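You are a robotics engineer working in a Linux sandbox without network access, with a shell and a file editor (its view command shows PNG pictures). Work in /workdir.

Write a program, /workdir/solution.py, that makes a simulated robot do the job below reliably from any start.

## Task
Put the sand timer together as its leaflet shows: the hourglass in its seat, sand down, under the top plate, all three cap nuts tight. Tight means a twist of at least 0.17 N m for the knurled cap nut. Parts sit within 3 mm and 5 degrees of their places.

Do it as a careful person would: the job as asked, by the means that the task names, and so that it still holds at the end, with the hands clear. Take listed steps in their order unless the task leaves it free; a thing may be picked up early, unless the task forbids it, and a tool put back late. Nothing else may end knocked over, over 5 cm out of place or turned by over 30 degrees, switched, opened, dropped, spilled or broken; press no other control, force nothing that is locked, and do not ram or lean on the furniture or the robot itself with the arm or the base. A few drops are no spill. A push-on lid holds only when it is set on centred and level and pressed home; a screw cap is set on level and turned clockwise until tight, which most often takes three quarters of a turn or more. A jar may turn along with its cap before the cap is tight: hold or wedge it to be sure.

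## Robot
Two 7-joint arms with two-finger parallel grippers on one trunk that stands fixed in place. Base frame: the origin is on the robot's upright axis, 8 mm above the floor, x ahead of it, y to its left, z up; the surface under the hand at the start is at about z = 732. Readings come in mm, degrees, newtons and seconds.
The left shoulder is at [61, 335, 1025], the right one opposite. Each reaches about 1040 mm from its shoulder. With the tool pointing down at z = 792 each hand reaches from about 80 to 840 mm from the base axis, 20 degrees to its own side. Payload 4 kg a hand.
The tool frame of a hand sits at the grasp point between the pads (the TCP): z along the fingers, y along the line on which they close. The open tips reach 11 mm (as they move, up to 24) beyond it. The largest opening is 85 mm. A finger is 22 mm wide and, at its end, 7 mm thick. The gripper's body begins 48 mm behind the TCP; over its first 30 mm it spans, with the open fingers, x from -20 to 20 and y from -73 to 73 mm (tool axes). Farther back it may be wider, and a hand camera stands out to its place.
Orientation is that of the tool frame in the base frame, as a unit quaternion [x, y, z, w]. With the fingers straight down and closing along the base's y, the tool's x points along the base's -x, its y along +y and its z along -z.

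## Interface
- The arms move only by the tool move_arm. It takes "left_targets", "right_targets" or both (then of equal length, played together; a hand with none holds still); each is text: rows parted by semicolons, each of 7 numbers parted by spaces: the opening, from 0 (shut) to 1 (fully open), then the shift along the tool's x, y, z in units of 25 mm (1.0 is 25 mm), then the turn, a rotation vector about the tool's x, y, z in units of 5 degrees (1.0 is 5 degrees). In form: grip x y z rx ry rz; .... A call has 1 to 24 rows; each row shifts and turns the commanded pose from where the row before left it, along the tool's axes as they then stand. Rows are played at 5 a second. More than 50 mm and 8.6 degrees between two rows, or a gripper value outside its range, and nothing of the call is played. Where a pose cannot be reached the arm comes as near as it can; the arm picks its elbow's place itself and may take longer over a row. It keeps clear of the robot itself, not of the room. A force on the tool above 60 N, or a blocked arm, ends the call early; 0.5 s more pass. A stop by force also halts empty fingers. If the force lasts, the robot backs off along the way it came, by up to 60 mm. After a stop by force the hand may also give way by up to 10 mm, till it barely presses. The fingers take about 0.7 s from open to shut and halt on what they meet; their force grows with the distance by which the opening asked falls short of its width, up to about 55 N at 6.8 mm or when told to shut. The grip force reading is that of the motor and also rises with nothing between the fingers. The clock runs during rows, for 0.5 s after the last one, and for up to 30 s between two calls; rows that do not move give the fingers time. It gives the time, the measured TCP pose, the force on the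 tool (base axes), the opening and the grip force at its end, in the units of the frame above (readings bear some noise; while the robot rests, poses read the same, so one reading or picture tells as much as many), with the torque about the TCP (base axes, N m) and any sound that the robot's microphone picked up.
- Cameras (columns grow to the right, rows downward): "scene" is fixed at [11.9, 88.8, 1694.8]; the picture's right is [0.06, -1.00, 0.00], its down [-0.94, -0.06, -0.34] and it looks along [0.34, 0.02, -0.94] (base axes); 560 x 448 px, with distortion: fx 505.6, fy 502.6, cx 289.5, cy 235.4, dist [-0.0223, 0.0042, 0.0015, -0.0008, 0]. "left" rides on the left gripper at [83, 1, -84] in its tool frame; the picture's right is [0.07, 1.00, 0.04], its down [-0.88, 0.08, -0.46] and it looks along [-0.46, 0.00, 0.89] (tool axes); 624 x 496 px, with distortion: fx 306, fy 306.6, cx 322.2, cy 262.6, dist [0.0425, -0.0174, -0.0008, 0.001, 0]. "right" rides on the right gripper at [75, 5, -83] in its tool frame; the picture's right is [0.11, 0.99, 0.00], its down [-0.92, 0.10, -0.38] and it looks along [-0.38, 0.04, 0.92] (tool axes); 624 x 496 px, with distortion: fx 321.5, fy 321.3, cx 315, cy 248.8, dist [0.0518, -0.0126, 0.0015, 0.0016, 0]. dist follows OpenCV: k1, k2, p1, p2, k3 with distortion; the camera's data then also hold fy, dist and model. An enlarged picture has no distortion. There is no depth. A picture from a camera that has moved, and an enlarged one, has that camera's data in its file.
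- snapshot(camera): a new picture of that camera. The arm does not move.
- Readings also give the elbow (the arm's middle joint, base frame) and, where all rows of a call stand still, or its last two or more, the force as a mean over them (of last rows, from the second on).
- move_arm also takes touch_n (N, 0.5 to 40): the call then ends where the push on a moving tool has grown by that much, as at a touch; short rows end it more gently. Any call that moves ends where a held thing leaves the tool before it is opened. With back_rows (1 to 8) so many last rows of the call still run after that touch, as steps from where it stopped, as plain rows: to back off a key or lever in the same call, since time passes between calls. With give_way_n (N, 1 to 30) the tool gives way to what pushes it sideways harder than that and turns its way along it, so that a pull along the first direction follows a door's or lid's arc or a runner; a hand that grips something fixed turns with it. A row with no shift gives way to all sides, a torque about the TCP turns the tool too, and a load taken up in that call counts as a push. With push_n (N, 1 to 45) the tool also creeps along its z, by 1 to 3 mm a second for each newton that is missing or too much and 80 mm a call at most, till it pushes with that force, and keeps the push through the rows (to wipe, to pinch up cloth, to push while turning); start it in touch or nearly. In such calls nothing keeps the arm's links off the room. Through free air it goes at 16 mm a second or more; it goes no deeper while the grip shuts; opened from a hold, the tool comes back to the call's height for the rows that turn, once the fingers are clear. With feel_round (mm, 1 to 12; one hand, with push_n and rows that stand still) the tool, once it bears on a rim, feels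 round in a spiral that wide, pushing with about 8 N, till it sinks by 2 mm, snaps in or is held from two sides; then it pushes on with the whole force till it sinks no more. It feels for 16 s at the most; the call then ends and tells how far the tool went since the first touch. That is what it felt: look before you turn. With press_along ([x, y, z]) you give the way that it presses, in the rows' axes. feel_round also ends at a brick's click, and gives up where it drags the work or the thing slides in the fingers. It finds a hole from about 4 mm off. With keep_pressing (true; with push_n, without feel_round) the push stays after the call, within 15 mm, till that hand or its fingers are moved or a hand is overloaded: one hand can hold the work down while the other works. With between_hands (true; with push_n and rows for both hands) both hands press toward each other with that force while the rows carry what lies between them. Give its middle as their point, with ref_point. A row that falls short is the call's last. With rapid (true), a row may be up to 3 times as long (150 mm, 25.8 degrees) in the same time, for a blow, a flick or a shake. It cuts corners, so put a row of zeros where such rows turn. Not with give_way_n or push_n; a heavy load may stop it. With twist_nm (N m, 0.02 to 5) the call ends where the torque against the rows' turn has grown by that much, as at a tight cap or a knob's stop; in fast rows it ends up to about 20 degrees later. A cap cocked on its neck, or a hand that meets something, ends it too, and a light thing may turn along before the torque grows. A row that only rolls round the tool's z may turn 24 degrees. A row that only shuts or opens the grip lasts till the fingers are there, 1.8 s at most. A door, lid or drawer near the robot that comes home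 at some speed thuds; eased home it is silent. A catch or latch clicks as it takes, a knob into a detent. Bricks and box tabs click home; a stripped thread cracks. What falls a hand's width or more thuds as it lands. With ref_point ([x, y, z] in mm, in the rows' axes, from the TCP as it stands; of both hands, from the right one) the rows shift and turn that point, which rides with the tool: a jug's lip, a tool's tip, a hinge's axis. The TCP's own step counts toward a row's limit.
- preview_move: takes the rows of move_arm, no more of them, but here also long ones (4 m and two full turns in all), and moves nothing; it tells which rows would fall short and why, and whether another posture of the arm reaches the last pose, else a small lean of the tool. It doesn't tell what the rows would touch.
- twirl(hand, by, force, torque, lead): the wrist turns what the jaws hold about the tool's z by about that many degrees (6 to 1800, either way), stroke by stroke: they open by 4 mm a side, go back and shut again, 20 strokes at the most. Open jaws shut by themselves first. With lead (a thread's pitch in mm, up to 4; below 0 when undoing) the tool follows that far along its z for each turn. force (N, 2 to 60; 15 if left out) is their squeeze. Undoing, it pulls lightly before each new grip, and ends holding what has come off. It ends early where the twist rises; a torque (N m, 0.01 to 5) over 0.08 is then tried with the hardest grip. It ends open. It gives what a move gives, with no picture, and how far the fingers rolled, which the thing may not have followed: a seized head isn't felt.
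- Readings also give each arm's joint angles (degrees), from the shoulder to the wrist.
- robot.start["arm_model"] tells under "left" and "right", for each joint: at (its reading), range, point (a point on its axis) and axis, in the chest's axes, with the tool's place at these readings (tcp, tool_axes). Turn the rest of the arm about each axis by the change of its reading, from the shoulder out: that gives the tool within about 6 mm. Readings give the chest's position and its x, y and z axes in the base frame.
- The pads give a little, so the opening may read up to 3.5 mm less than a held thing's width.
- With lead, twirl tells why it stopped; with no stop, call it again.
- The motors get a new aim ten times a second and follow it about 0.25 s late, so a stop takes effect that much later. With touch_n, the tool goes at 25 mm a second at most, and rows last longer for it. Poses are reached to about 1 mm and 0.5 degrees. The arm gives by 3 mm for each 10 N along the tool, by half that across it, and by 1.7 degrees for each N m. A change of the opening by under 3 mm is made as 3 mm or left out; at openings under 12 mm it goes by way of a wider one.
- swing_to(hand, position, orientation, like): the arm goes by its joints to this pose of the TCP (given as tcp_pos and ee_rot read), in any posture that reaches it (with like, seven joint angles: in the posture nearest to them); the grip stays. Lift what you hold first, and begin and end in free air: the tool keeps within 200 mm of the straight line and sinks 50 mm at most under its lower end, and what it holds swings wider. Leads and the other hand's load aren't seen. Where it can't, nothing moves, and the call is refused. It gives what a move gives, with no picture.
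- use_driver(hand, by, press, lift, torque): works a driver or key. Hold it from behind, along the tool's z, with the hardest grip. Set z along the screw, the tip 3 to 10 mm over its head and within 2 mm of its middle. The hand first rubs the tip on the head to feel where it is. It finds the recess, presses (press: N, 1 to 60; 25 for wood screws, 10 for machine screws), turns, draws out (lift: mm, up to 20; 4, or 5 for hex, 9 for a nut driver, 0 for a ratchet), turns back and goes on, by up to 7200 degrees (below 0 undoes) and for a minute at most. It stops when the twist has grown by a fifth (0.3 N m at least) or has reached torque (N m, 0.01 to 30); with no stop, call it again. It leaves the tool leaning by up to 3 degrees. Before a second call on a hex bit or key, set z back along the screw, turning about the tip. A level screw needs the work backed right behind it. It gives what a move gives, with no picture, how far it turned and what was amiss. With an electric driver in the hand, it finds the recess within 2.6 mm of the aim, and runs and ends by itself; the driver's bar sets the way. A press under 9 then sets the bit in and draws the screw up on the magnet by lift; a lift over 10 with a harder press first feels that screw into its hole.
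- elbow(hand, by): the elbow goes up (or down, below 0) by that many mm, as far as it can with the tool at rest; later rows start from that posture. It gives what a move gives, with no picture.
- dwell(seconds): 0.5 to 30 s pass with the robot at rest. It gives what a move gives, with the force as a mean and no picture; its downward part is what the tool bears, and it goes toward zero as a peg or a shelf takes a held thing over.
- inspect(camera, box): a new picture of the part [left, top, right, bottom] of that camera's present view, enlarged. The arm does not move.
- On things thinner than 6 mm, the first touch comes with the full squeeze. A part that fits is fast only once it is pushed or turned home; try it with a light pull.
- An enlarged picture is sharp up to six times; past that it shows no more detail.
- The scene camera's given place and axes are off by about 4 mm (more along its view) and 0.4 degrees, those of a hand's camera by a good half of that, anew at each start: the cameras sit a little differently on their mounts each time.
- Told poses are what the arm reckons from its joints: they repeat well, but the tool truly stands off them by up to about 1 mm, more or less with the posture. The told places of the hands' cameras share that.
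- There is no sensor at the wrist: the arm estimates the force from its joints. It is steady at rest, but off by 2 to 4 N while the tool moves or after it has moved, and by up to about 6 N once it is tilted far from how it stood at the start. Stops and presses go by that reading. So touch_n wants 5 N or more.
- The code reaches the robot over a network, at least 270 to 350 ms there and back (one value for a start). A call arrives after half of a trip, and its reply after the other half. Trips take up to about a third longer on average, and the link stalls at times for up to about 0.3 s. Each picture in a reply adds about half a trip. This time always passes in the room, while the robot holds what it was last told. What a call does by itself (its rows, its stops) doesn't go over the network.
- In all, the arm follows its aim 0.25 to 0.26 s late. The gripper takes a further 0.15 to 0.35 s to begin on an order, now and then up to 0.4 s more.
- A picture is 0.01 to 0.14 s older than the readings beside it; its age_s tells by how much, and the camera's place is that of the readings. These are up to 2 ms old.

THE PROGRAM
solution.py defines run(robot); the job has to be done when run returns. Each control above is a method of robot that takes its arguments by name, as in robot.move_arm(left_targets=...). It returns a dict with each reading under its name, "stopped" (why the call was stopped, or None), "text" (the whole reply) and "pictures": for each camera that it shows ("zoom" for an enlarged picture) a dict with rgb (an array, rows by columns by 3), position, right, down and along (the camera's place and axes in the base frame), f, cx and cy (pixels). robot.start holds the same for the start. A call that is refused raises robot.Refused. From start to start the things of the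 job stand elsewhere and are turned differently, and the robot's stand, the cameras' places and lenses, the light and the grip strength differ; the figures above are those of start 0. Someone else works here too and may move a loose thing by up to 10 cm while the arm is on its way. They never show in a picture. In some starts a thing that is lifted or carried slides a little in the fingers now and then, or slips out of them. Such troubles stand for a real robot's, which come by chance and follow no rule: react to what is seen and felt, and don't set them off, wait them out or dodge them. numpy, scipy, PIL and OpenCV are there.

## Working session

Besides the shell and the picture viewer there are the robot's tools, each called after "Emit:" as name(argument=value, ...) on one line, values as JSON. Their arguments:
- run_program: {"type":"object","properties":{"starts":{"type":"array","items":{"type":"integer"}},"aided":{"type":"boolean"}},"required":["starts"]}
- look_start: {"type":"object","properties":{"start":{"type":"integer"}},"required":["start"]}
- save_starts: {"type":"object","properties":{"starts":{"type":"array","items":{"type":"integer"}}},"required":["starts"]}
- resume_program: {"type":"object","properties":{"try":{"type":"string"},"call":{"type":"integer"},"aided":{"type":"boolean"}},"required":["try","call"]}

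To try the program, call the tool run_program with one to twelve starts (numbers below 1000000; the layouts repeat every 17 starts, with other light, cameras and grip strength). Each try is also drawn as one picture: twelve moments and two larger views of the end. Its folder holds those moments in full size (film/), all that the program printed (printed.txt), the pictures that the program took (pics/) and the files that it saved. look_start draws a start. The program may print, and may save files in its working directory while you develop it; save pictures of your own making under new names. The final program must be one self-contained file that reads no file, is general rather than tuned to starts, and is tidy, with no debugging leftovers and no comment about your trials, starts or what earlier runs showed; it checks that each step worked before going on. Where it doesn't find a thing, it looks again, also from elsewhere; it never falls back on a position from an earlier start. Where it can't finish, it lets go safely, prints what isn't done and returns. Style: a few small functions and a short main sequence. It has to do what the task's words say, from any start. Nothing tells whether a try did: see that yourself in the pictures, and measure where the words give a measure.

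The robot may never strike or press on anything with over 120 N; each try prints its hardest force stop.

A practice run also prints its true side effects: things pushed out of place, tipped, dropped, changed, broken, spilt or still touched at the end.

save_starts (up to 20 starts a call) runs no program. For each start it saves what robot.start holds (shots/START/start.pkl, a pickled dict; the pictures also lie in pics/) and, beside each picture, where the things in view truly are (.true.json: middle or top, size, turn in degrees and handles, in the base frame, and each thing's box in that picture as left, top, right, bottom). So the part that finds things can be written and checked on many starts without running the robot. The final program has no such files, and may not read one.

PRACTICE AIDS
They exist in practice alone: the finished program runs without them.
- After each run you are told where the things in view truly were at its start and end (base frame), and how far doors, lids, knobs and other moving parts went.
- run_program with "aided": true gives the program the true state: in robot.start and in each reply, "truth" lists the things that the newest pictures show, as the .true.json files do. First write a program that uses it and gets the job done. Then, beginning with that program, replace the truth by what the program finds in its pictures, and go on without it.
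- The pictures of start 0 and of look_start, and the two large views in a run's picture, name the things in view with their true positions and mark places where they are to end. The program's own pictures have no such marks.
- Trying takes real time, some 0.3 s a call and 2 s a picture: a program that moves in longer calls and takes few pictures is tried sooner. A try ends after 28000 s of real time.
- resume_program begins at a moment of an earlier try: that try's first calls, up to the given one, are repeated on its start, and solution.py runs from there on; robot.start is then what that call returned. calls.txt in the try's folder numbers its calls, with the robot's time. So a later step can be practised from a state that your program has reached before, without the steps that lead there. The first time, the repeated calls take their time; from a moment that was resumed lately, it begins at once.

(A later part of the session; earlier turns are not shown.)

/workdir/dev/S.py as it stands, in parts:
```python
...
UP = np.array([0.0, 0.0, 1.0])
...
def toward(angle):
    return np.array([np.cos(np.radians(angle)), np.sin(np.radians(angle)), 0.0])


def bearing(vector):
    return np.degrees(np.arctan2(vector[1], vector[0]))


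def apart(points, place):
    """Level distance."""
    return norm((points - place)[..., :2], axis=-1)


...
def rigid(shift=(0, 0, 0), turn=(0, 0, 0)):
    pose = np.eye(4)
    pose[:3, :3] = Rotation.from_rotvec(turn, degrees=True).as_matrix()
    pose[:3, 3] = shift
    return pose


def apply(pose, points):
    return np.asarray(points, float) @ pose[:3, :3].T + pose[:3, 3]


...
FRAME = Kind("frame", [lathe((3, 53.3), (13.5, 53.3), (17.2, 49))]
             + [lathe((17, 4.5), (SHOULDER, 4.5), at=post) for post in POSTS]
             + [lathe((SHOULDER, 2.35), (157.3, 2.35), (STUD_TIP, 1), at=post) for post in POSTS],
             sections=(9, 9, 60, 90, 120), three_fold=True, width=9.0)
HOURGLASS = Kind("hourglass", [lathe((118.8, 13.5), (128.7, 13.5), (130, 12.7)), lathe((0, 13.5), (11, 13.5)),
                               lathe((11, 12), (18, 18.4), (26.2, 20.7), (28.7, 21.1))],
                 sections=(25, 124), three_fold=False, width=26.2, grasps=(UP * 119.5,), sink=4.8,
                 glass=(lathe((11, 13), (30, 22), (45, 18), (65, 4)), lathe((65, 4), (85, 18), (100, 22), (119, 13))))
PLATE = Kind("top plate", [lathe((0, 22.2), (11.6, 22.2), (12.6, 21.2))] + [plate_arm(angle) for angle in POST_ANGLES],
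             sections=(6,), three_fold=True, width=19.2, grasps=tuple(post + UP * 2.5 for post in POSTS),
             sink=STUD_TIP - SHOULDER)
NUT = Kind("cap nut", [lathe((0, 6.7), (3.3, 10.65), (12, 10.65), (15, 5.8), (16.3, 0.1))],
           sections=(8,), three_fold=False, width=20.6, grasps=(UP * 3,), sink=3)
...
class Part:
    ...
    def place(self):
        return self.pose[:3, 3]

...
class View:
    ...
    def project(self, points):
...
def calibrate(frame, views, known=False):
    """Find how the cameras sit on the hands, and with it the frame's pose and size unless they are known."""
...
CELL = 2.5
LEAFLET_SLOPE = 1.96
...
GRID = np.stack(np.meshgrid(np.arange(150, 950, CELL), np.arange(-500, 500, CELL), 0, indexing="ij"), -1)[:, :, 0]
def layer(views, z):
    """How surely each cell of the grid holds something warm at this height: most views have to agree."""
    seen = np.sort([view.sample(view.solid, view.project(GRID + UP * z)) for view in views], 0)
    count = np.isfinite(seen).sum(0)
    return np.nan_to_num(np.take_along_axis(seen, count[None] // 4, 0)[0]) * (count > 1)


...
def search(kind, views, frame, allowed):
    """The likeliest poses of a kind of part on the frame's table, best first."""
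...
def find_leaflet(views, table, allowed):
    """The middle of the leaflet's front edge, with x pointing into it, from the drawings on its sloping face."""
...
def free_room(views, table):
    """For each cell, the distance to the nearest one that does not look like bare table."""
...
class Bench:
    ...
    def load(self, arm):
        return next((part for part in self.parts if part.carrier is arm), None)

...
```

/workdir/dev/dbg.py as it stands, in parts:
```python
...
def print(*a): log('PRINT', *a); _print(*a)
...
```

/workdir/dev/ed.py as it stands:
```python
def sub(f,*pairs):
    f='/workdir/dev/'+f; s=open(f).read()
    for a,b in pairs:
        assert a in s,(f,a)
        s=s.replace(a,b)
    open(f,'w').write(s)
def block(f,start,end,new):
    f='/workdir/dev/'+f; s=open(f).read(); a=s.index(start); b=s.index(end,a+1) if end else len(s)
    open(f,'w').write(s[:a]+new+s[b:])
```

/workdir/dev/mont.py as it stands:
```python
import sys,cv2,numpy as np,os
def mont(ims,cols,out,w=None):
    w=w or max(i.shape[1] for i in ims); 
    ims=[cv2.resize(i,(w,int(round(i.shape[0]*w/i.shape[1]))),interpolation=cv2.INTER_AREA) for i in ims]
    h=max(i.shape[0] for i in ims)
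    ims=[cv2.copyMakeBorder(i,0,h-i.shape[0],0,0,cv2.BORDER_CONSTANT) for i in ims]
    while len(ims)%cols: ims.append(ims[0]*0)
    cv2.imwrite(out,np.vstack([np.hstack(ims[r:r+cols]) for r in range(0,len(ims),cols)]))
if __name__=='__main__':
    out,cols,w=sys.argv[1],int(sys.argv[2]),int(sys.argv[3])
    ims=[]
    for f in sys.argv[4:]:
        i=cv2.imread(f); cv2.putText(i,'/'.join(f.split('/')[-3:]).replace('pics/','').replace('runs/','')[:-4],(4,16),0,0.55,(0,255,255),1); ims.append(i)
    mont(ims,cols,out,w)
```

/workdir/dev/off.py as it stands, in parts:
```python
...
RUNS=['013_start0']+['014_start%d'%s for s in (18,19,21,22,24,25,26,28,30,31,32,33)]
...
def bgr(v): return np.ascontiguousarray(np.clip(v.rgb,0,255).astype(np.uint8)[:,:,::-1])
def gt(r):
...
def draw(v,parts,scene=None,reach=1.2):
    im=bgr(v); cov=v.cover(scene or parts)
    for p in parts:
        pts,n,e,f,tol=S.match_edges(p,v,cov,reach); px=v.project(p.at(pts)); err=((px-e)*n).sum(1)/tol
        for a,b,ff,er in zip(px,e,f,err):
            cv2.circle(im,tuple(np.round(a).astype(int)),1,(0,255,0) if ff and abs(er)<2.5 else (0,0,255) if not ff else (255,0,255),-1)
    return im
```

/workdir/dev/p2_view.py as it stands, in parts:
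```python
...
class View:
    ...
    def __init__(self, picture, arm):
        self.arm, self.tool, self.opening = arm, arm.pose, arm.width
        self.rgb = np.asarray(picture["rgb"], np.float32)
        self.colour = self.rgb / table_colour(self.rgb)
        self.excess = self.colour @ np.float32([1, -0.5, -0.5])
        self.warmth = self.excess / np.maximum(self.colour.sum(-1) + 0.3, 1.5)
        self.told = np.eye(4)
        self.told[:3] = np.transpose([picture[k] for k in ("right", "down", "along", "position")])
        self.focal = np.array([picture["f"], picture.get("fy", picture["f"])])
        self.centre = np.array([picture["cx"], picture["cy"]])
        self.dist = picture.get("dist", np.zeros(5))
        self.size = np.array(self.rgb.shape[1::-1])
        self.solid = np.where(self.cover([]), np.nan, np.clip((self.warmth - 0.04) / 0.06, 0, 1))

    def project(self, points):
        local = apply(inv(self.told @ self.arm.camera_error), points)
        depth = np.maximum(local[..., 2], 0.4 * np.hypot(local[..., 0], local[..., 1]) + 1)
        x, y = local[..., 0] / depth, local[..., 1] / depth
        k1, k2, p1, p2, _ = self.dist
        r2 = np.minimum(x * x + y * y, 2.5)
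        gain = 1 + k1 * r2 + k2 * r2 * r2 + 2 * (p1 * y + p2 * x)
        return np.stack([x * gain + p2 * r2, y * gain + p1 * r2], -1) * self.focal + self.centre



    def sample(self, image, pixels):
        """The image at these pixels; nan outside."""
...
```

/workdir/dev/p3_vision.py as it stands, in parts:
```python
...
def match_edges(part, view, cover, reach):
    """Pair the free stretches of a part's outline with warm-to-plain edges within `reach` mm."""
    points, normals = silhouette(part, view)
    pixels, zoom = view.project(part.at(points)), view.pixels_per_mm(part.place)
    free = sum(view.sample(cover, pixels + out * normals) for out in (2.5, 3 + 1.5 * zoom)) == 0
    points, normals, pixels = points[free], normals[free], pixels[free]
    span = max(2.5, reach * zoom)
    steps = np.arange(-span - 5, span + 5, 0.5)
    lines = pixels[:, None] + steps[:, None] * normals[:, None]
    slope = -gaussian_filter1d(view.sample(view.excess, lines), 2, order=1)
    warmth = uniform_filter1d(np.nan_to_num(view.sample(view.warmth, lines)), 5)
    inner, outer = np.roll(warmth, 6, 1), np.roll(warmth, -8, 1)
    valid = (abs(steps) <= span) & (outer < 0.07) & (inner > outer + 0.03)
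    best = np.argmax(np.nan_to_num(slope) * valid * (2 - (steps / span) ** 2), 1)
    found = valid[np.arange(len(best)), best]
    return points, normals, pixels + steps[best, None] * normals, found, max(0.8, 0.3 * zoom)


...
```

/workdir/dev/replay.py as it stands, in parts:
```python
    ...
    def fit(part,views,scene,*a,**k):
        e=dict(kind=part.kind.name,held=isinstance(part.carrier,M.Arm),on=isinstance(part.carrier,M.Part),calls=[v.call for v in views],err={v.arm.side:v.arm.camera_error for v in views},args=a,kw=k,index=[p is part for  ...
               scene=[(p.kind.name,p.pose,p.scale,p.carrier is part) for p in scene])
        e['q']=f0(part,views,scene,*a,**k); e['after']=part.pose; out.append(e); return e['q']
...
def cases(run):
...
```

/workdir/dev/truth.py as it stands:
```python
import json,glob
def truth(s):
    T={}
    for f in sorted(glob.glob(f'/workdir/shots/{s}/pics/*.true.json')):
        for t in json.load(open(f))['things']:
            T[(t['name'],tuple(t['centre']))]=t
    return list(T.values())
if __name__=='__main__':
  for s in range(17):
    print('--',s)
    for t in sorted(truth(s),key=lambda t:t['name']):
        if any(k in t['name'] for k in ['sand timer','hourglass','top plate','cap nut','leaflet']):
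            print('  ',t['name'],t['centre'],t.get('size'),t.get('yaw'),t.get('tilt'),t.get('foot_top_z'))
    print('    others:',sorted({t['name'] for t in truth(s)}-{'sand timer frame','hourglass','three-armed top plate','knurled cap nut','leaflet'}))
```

```bash
cd /workdir/dev && cat ed.py t6.py && python3 - <<'E'
from ed import *
sub('p2_view.py',("[1, -0.5, -0.5]","[1, -0.85, -0.15]"),("(self.warmth - 0.04) / 0.06","(self.warmth - 0.03) / 0.045"),("+ self.centre\n\n\n\n","+ self.centre\n\n"))
sub('p3_vision.py',("(outer < 0.07) & (inner > outer + 0.03)","(outer < 0.065) & (inner > outer + 0.025)"))
E
cat > t11.py <<'E'
from off import *
from replay import cases
for run in sys.argv[1:]:
    R={}
    for e,part,views,scene in cases(run):
        if len(views)>1: continue
        q=S.fit(part,views,scene,*e['args'],**e['kw']); R.setdefault((e['kind'],e['held']),[]).append((e['q'],q,S.norm(part.place-e['after'][:3,3]),e['calls'][0]))
    for k,r in R.items():
        r=np.array(r); print(run,k,len(r),'old min %.2f new min %.2f @%d shift med %.2f max %.2f'%(r[:,0].min(),r[:,1].min(),r[r[:,1].argmin(),3],np.median(r[:,2]),r[:,2].max()))
E
(python3 t11.py 017_start34 017_start35 015_start0 > /tmp/o1 2>&1 &  sleep 3; python3 t6.py > /tmp/o2 2>&1; wait); cat /tmp/o1; cut -c1-220 /tmp/o2
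```

```text
def sub(f,*pairs):
    f='/workdir/dev/'+f; s=open(f).read()
    for a,b in pairs:
        assert a in s,(f,a)
        s=s.replace(a,b)
    open(f,'w').write(s)
def block(f,start,end,new):
    f='/workdir/dev/'+f; s=open(f).read(); a=s.index(start); b=s.index(end,a+1) if end else len(s)
    open(f,'w').write(s[:a]+new+s[b:])
from off import *
from S import *
import time
ims=[]
for r in RUNS:
    arms,V=load(r); G=gt(r); t=time.time()
    b=Bench(arms['left'].robot); b.arms=[arms['left'],arms['right']]; b.views=V[:8]
    find_parts(b); b.worker,b.helper=sorted(b.arms,key=lambda a:apart(a.shoulder,b.frame.place))
    line=f'{r[-7:]} {b.worker.side} {b.frame.place-G["frame"][0]} {time.time()-t:.1f}s'
    for p in b.parts[1:]:
        a,pose=plan_grasp(b,p); line+=f' | {p.kind.name[:3]} {a.side[0]} tw{a.twist(pose):.0f} l{np.degrees(np.arcsin(pose[2,0])):.0f} c{clearance(b.approach(pose),40,b.obstacles(p)):.0f}'
    print(line,f'{time.time()-t:.1f}s')
    ims.append(cv2.applyColorMap((b.room[::-1,::-1]*3).clip(0,255).astype(np.uint8),cv2.COLORMAP_JET)*(b.room[::-1,::-1,None]>0))
mont(ims,5,'a.png',300)
017_start34 ('frame', False) 11 old min 0.96 new min 0.99 @54 shift med 0.02 max 0.10
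017_start34 ('hourglass', False) 3 old min 0.99 new min 0.98 @40 shift med 0.02 max 0.03
017_start34 ('hourglass', True) 4 old min 1.00 new min 1.00 @46 shift med 0.01 max 0.04
017_start34 ('top plate', False) 10 old min 0.39 new min 0.86 @186 shift med 0.10 max 0.25
017_start34 ('top plate', True) 1 old min 0.83 new min 1.00 @173 shift med 0.12 max 0.12
017_start35 ('frame', False) 52 old min 0.89 new min 0.90 @149 shift med 0.01 max 0.21
017_start35 ('hourglass', False) 3 old min 0.98 new min 1.00 @38 shift med 0.03 max 0.28
017_start35 ('hourglass', True) 4 old min 1.00 new min 1.00 @50 shift med 0.06 max 0.11
017_start35 ('top plate', False) 3 old min 0.94 new min 0.91 @74 shift med 0.01 max 0.02
017_start35 ('top plate', True) 2 old min 1.00 new min 1.00 @80 shift med 0.01 max 0.01
017_start35 ('cap nut', False) 22 old min 0.80 new min 0.95 @381 shift med 0.01 max 0.04
017_start35 ('cap nut', True) 27 old min 0.37 new min 0.36 @482 shift med 0.01 max 0.23
015_start0 ('frame', False) 25 old min 0.06 new min 0.07 @229 shift med 0.48 max 1.27
015_start0 ('hourglass', False) 3 old min 0.99 new min 0.89 @39 shift med 0.48 max 0.79
015_start0 ('hourglass', True) 4 old min 1.00 new min 0.99 @45 shift med 1.72 max 2.29
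015_start0 ('top plate', False) 5 old min 0.77 new min 0.81 @99 shift med 0.06 max 0.21
015_start0 ('top plate', True) 3 old min 0.94 new min 0.92 @105 shift med 0.83 max 0.87
015_start0 ('cap nut', False) 9 old min 0.00 new min 0.00 @257 shift med 0.03 max 0.19
015_start0 ('cap nut', True) 9 old min 1.00 new min 1.00 @133 shift med 0.11 max 0.22
_start0 left [1.49 1.94 6.51] 3.7s | hou l tw7 l0 c91 | top l tw-115 l15 c146 | cap l tw13 l0 c30 | cap l tw39 l0 c21 | cap l tw29 l0 c34 4.3s
start18 right [ 0.83 -1.08  3.2 ] 3.4s | hou r tw6 l0 c62 | top r tw-18 l0 c29 | cap l tw-6 l0 c40 | cap r tw-6 l0 c52 | cap r tw15 l0 c37 4.0s
start19 right [ 0.32 -0.14  0.14] 3.3s | hou r tw0 l0 c98 | top r tw21 l0 c70 | cap r tw-4 l0 c37 | cap r tw4 l0 c41 | cap r tw-1 l0 c41 3.9s
start21 right [ 0.32 -0.65 -1.03] 3.2s | hou r tw6 l0 c59 | top r tw-37 l0 c79 | cap r tw13 l0 c32 | cap r tw-19 l0 c36 | cap r tw-14 l0 c33 3.8s
start22 right [ 0.07 -0.24  0.56] 3.4s | hou r tw3 l0 c44 | top r tw-40 l0 c57 | cap r tw-62 l0 c48 | cap l tw-83 l0 c29 | cap l tw-73 l0 c22 4.1s
start24 right [ 1.99 -0.36  0.85] 3.4s | hou r tw-5 l0 c95 | top r tw-60 l0 c42 | cap r tw-14 l0 c25 | cap r tw37 l-15 c11 | cap r tw1 l0 c40 4.4s
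start25 right [ 0.48 -0.7   0.2 ] 3.3s | hou r tw7 l0 c113 | top r tw-32 l0 c102 | cap r tw71 l15 c13 | cap r tw-10 l0 c33 | cap r tw-13 l0 c33 4.1s
start26 right [-1.19  0.86 -2.15] 3.3s | hou r tw6 l0 c65 | top r tw-62 l0 c84 | cap r tw19 l0 c32 | cap r tw2 l0 c67 | cap r tw5 l0 c58 3.9s
start28 left [-0.52  1.17  2.28] 3.4s | hou l tw5 l0 c41 | top l tw-90 l0 c22 | cap l tw-1 l0 c49 | cap r tw3 l0 c42 | cap l tw-82 l0 c25 4.0s
start30 right [-0.58 -0.91  2.49] 3.3s | hou l tw-1 l0 c127 | top r tw7 l0 c65 | cap r tw-15 l0 c30 | cap r tw56 l0 c15 | cap l tw113 l0 c18 3.8s
Traceback (most recent call last):
  File "/workdir/dev/t6.py", line 8, in <module>
    find_parts(b); b.worker,b.helper=sorted(b.arms,key=lambda a:apart(a.shoulder,b.frame.place))
    ~~~~~~~~~~^^^
  File "/workdir/dev/S.py", line 579, in find_parts
    raise Trouble(f"a {kind.name} was not found")
S.Trouble: a top plate was not found
```

```bash
cd /workdir/dev && cat > t12.py <<'E'
from off import *
from S import *
ims=[]
for r in RUNS:
    arms,V=load(r); G=gt(r); V=V[:8]
    fr=Part(FRAME,rigid(G['frame'][0],UP*(G['frame'][1]+0)),G['frame'][2]); q=fit(fr,V,[fr],(10,10,10,0,0,10),10,True); calibrate(fr,V)
    line=f'{r[-7:]} f{q:.2f}'
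    allowed=apart(GRID,fr.place)>55*fr.scale
    lf=find_leaflet(V,fr.place[2],allowed&(GRID[...,0]>450)); u=apply(inv(lf),GRID); allowed&=(u[...,0]<0)|(abs(u[...,1])>240)
    for kind,T in ((HOURGLASS,[G['hourglass'][0]]),(PLATE,[G['plate'][0]]),(NUT,G['nut'])):
        good,bad=[],[]
        for i,t in enumerate(search(kind,V,fr,allowed.copy())):
            q=fit(t,V,[fr,t],(5,5,0,0,0,8*kind.three_fold),5)
            ok=min(apart(np.array(T),t.place))<6
            (good if ok else bad).append((round(q,2),i))
            if ok and q<0.86:
                for v in V:
                    p=v.project(t.place).astype(int); im=cv2.copyMakeBorder(draw(v,[t],[fr,t]),60,60,60,60,0)
                    if 0<p[0]<624 and 0<p[1]<496: ims.append(im[p[1]:p[1]+120,p[0]:p[0]+120])
        line+=f' | {kind.name[:3]} '+' '.join('%.2f@%d'%g for g in good)+' bad %.2f@%d'%max(bad)
    print(line)
if ims: mont(ims[:12],6,'/tmp/a.png',208)
E
python3 t12.py
```

```text
_start0 f0.96 | hou 0.99@0 0.99@2 0.99@3 0.99@4 0.99@8 bad 0.33@6 | top 0.98@0 0.92@1 0.95@2 0.86@3 0.97@4 bad 0.56@5 | cap 1.00@0 1.00@1 1.00@2 bad 0.79@5
start18 f0.97 | hou 0.99@0 bad 0.35@7 | top 1.00@0 1.00@3 0.99@6 bad 0.48@5 | cap 1.00@0 1.00@1 1.00@2 bad 0.81@4
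start19 f0.90 | hou 0.98@0 bad 0.27@5 | top 1.00@0 1.00@5 1.00@6 1.00@8 bad 0.32@7 | cap 1.00@0 1.00@1 1.00@2 bad 0.78@4
start21 f0.96 | hou 0.99@0 0.99@6 0.99@7 bad 0.28@5 | top 1.00@0 1.00@6 1.00@8 bad 0.35@2 | cap 1.00@0 1.00@1 1.00@2 bad 0.79@4
start22 f0.98 | hou 0.91@0 bad 0.36@7 | top 1.00@0 1.00@7 bad 0.41@6 | cap 1.00@0 1.00@1 1.00@2 bad 0.78@5
start24 f0.99 | hou 0.99@0 0.99@8 bad 0.27@3 | top 1.00@0 1.00@6 1.00@7 1.00@8 bad 0.32@2 | cap 1.00@0 0.98@1 1.00@2 bad 0.79@3
start25 f0.97 | hou 1.00@0 1.00@4 1.00@8 1.00@9 bad 0.31@5 | top 1.00@0 1.00@1 1.00@2 0.97@4 0.96@6 0.96@8 bad 0.26@3 | cap 1.00@0 1.00@1 1.00@2 bad 0.79@4
start26 f0.97 | hou 0.98@0 bad 0.28@4 | top 1.00@0 0.99@8 bad 0.33@9 | cap 0.96@0 1.00@1 0.98@2 bad 0.83@3
start28 f0.97 | hou 1.00@0 1.00@3 0.99@4 0.99@6 0.99@8 bad 0.25@2 | top 1.00@0 1.00@3 1.00@4 1.00@6 1.00@9 bad 0.44@1 | cap 1.00@0 1.00@1 1.00@2 bad 0.79@5
start30 f0.97 | hou 0.99@0 0.99@5 1.00@6 0.97@8 bad 0.28@2 | top 0.99@0 0.99@1 0.99@2 0.99@3 0.94@5 0.84@6 bad 0.33@7 | cap 1.00@0 1.00@1 1.00@2 bad 0.78@7
start31 f0.88 | hou 0.98@0 0.99@9 bad 0.31@8 | top  bad 0.29@1 | cap 1.00@0 1.00@1 0.94@2 bad 0.80@4
start32 f0.92 | hou 0.99@0 bad 0.23@4 | top 0.99@0 0.99@4 0.99@5 0.99@9 bad 0.35@1 | cap 1.00@0 1.00@1 0.98@2 bad 0.78@4
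start33 f0.96 | hou 1.00@0 bad 0.32@3 | top 1.00@0 1.00@6 1.00@7 bad 0.39@5 | cap 1.00@0 1.00@1 1.00@2 bad 0.79@4
```

View /tmp/a.png

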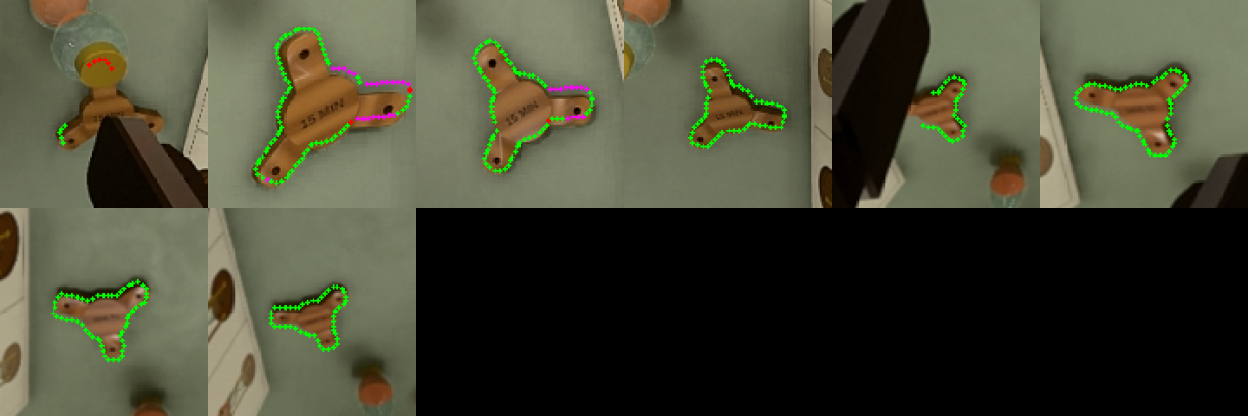

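```bash
cd /workdir/dev && cat > t13.py <<'E'
from off import *
from S import *
ims=[]
for r in RUNS+['016_start34','016_start35','016_start47','016_start49','015_start3']:
    arms,V=load(r); G=gt(r); V=V[:8]
    fr=Part(FRAME,rigid(G['frame'][0],UP*(G['frame'][1]+0)),G['frame'][2]); q=fit(fr,V,[fr],(10,10,10,0,0,10),10,True)
    allowed=apart(GRID,fr.place)>55*fr.scale
    lf=find_leaflet(V,fr.place[2],allowed&(GRID[...,0]>450)); L=min(G['leaflet'],key=lambda l:abs(l[0][1]-fr.place[1]))
    print(r,lf[:3,3],round(bearing(lf[:3,0])),'true',L[1]+90,apply(inv(lf),L[0]),'plate',apply(inv(lf),G['plate'][0]),'frame',apply(inv(lf),fr.place))
    if r.endswith('31'): mont([bgr(v) for v in V[1:3]+V[5:7]]+[cv2.cvtColor((np.nan_to_num(v.solid,nan=.3)*255).astype(np.uint8),cv2.COLOR_GRAY2BGR) for v in V[1:3]+V[5:7]],4,'/tmp/a.png',312)
E
python3 t13.py
```

```text
013_start0 [632.5  147.5  734.87] 0 true 0.0 [92.5  13.5  -3.87] plate [-304.92  170.51   -2.87] frame [-245.87  -73.65    0.  ]
014_start18 [727.5  -35.   734.49] 12 true 12.0 [ 92.5  -14.55  -3.49] plate [-302.83  151.51   -3.49] frame [-240.64   32.56    0.  ]
014_start19 [690.   -87.5  730.38] -12 true -11.0 [ 92.21 -10.56  -0.38] plate [-224.78  172.7    -0.38] frame [-143.15 -109.98    0.  ]
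014_start21 [645.   -45.   738.06] 6 true 6.0 [ 92.81 -25.84  -0.06] plate [-112.74  162.8    -0.06] frame [-183.81 -145.27    0.  ]
014_start22 [ 597.5  -170.    747.58] -4 true -4.0 [92.83 -1.53  0.42] plate [-161.29  122.05    0.42] frame [-153.83  -26.87    0.  ]
014_start24 [ 507.5  -115.    741.86] 16 true -9.0 [284.47  72.39   0.14] plate [-56.62 207.97   0.14] frame [  0.95 -31.12   0.  ]
014_start25 [612.5   17.5  745.52] 2 true 2.0 [91.46 -2.69  0.48] plate [-188.86  189.84    0.48] frame [-146.27 -173.51    0.  ]
014_start26 [630.   -45.   740.03] 8 true 7.0 [ 93.71 -37.41   3.97] plate [-124.49  180.13    3.97] frame [-99.06  18.06   0.  ]
014_start28 [582.5  150.   737.57] 2 true 2.0 [95.69  3.66 -3.57] plate [-110.31  -68.48   -3.57] frame [-233.57  -57.71    0.  ]
014_start30 [642.5   37.5  744.42] 6 true 5.0 [93.04 -9.28 -2.42] plate [-79.21  77.64  -2.42] frame [-286.03  -70.88    0.  ]
014_start31 [515.    22.5  747.61] -14 true 4.0 [274.92   5.16   0.39] plate [30.35 97.83  0.39] frame [ 23.48 -41.37   0.  ]Traceback (most recent call last):
  File "/workdir/dev/t13.py", line 8, in <module>
    lf=find_leaflet(V,fr.place[2],allowed&(GRID[...,0]>450)); L=min(G['leaflet'],key=lambda l:abs(l[0][1]-fr.place[1]))
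                                                                ~~~^^^^^^^^^^^^^^^^^^^^^^^^^^^^^^^^^^^^^^^^^^^^^^^^^^^^
ValueError: min() iterable argument is empty
```

View /tmp/a.png

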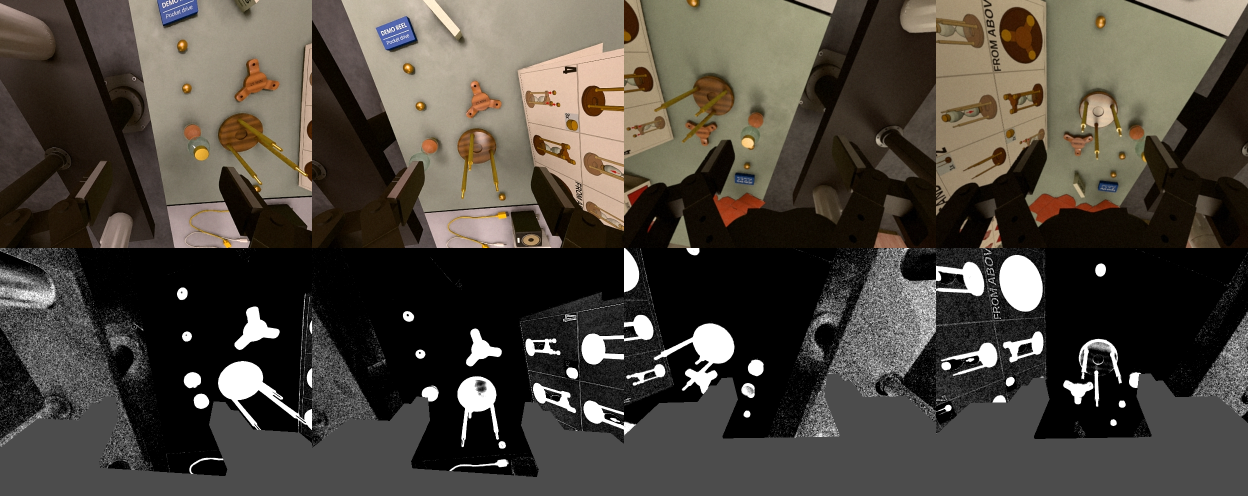

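```bash
cd /workdir/dev && cat > t13.py <<'E'
from off import *
from S import *
offsets = GRID[:161, :161] - GRID[80, 80]; yaws=range(-30,31,4)
K=[]
for yaw in yaws:
    across, along = (offsets @ toward(yaw) / 10) ** 2, abs(offsets @ toward(yaw + 90)); K.append((1 - across) * np.exp(-across / 2) * np.clip((200 - along) / 80, 0, 1))
for r in RUNS+['016_start34','016_start35','016_start47','015_start3']:
    arms,V=load(r); G=gt(r); V=V[:8]
    if not G['leaflet']: continue
    fp=G['frame'][0]; L=min(G['leaflet'],key=lambda l:abs(l[0][1]-fp[1])); u=apply(inv(rigid(L[0],UP*(L[1]+90))),GRID); near=abs(u[...,0]+92.5)
    line=r
    for lo,z0,rad in ((.04,20,55),(.04,50,55),(.04,50,85),(.05,50,85)):
        for v in V: v.solid=np.where(np.isnan(v.solid),np.nan,np.clip((v.warmth-lo)/.05,0,1))
        al=(apart(GRID,fp)>rad)&(GRID[...,0]>450)
        d=np.sqrt(sum(np.roll(layer(V, fp[2] + z) * al, -round(z / LEAFLET_SLOPE / CELL), 0) for z in range(z0, 200, 15)))
        s=np.max([cv2.filter2D(d,-1,k) for k in K],0); line+='  %4.0f/%4.0f'%(s[near<10].max(),s[near>40].max())
    print(line)
E
python3 t13.py
```

```text
013_start0   231/ 225   244/ 244   244/ 244   253/ 252
014_start18   244/ 126   176/ 145   176/ 145   180/ 145
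014_start19   203/ 132   151/ 129   151/ 129   150/ 129
014_start21   273/ 182   190/ 134   190/ 134   180/ 130
014_start22   281/ 183   233/ 199   233/ 199   227/ 200
014_start24   157/ 159   146/ 155   146/ 148   167/ 200
014_start25   288/ 177   200/ 151   200/ 152   214/ 139
014_start26   315/ 183   233/ 150   233/ 150   223/ 148
014_start28   317/ 190   249/ 203   249/ 203   285/ 202
014_start30   283/ 211   196/ 186   196/ 186   196/ 188
014_start31   221/ 181   167/ 130   167/ 130   172/ 130
014_start33   233/ 139   177/ 115   177/ 115   266/ 140
016_start34   271/ 270   230/ 281   230/ 281   233/ 279
016_start35   265/ 153   192/ 149   192/ 149   199/ 150
016_start47   214/ 212   151/ 201   151/ 201   191/ 196
015_start3   200/ 170   145/ 142   145/ 142   199/ 124
```

```bash
cd /workdir/dev && cat > t13.py <<'E'
from off import *
from S import *
from scipy.ndimage import median_filter
ims=[]
for r in RUNS+['016_start34','016_start35','016_start47','015_start3','016_start49']:
    arms,V=load(r); G=gt(r); V=V[:8]
    fp=G['frame'][0]; room=free_room(V,fp[2])
    im=cv2.applyColorMap((room*3).clip(0,255).astype(np.uint8),cv2.COLORMAP_JET)*(room[:,:,None]>0)
    for L in G['leaflet']:
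        u=apply(inv(rigid(L[0],UP*(L[1]+90))),GRID); im[(abs(u[...,0]+92.5)<3)&(abs(u[...,1])<L[2][0]/2)]=255
    e=median_filter(len(room)-1-np.argmax(room[::-1]>5,0),41); im[e,np.arange(len(e))]=(0,255,0); im[e-1,np.arange(len(e))]=(0,255,0)
    ims.append(im[::-1,::-1].copy())
mont(ims,6,'/tmp/a.png',240)
E
sed -i 's/(self.warmth - 0.03) \/ 0.045/(self.warmth - 0.04) \/ 0.05/' p2_view.py; python3 t13.py
```

```text
(no output)
```

View /tmp/a.png

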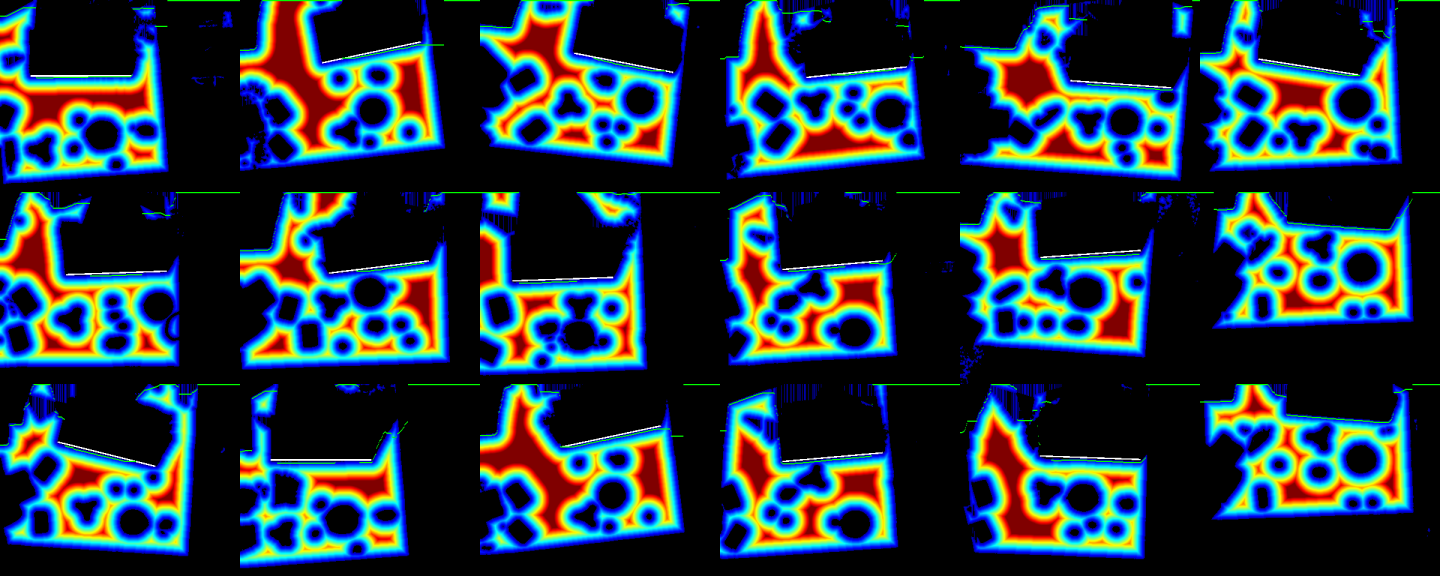

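```bash
cd /workdir/dev && python3 - <<'E'
from ed import *
block('p3_vision.py','def find_leaflet','def free_room','')
open('p3_vision.py','a').write('''

def find_leaflet(room, table):
    """The middle of the leaflet's front edge, where the bare table ends, with x pointing into it."""
    offsets = GRID[:181, :181] - GRID[90, 90]
    yaws, scores = range(-30, 31, 2), []
    for yaw in yaws:
        across, along = offsets @ toward(yaw), abs(offsets @ toward(yaw + 90))
        footprint = (along < 212) * ((abs(across + 20) < 20) - 0.5 * (abs(across - 60) < 60))
        scores.append(cv2.filter2D(np.float32(room > 0), -1, footprint, borderType=cv2.BORDER_CONSTANT))
    which, *cell = np.unravel_index(np.argmax(scores), np.shape(scores))
    return rigid(GRID[tuple(cell)] + UP * table, UP * yaws[which])


''')
E
cat > t13.py <<'E'
from off import *
from S import *
for r in RUNS+['016_start34','016_start35','016_start47','015_start3','016_start49']:
    arms,V=load(r); G=gt(r); V=V[:8]
    fp=G['frame'][0]; room=free_room(V,fp[2]); keep=[]
    f=cv2.filter2D
    def g(*a,**k): keep.append(f(*a,**k)); return keep[-1]
    cv2.filter2D=g; lf=find_leaflet(room,fp[2]); cv2.filter2D=f; s=np.max(keep,0)
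    print(r,round(bearing(lf[:3,0])),[(L[1]+90,apply(inv(lf),L[0])[:2]) for L in G['leaflet']][:1],int(s.max()),int(s[abs(apply(inv(lf),GRID)[...,0])>50].max()))
E
python3 t13.py
```

```text
013_start0 2 [(0.0, array([92.57,  0.27]))] 2602 1090
014_start18 12 [(12.0, array([94.73,  7.98]))] 2661 2047
014_start19 -12 [(-11.0, array([95.02,  0.26]))] 2654 1820
014_start21 6 [(6.0, array([92.93, -0.72]))] 2664 1501
014_start22 -4 [(-4.0, array([95.68, -6.34]))] 2552 1527
014_start24 -8 [(-9.0, array([96.39,  3.95]))] 2644 1005
014_start25 2 [(2.0, array([96.63,  2.13]))] 2688 1342
014_start26 8 [(7.0, array([96.1, -2.4]))] 2662 1889
014_start28 2 [(2.0, array([98.1 ,  1.08]))] 2653 1543
014_start30 6 [(5.0, array([96.57,  0.41]))] 2551 1302
014_start31 4 [(4.0, array([98.35,  1.64]))] 2648 1440
014_start32 -4 [] 2670 1709
014_start33 -14 [(-14.0, array([96.29,  0.3 ]))] 2656 1293
016_start34 2 [(0.0, array([100.32,   7.5 ]))] 2609 1130
016_start35 12 [(12.0, array([95.62,  0.12]))] 2690 1390
016_start47 6 [(5.0, array([97.09,  5.38]))] 2588 1557
015_start3 -2 [(-2.0, array([98.92,  3.95]))] 2632 1157
016_start49 -4 [] 2665 1690
```

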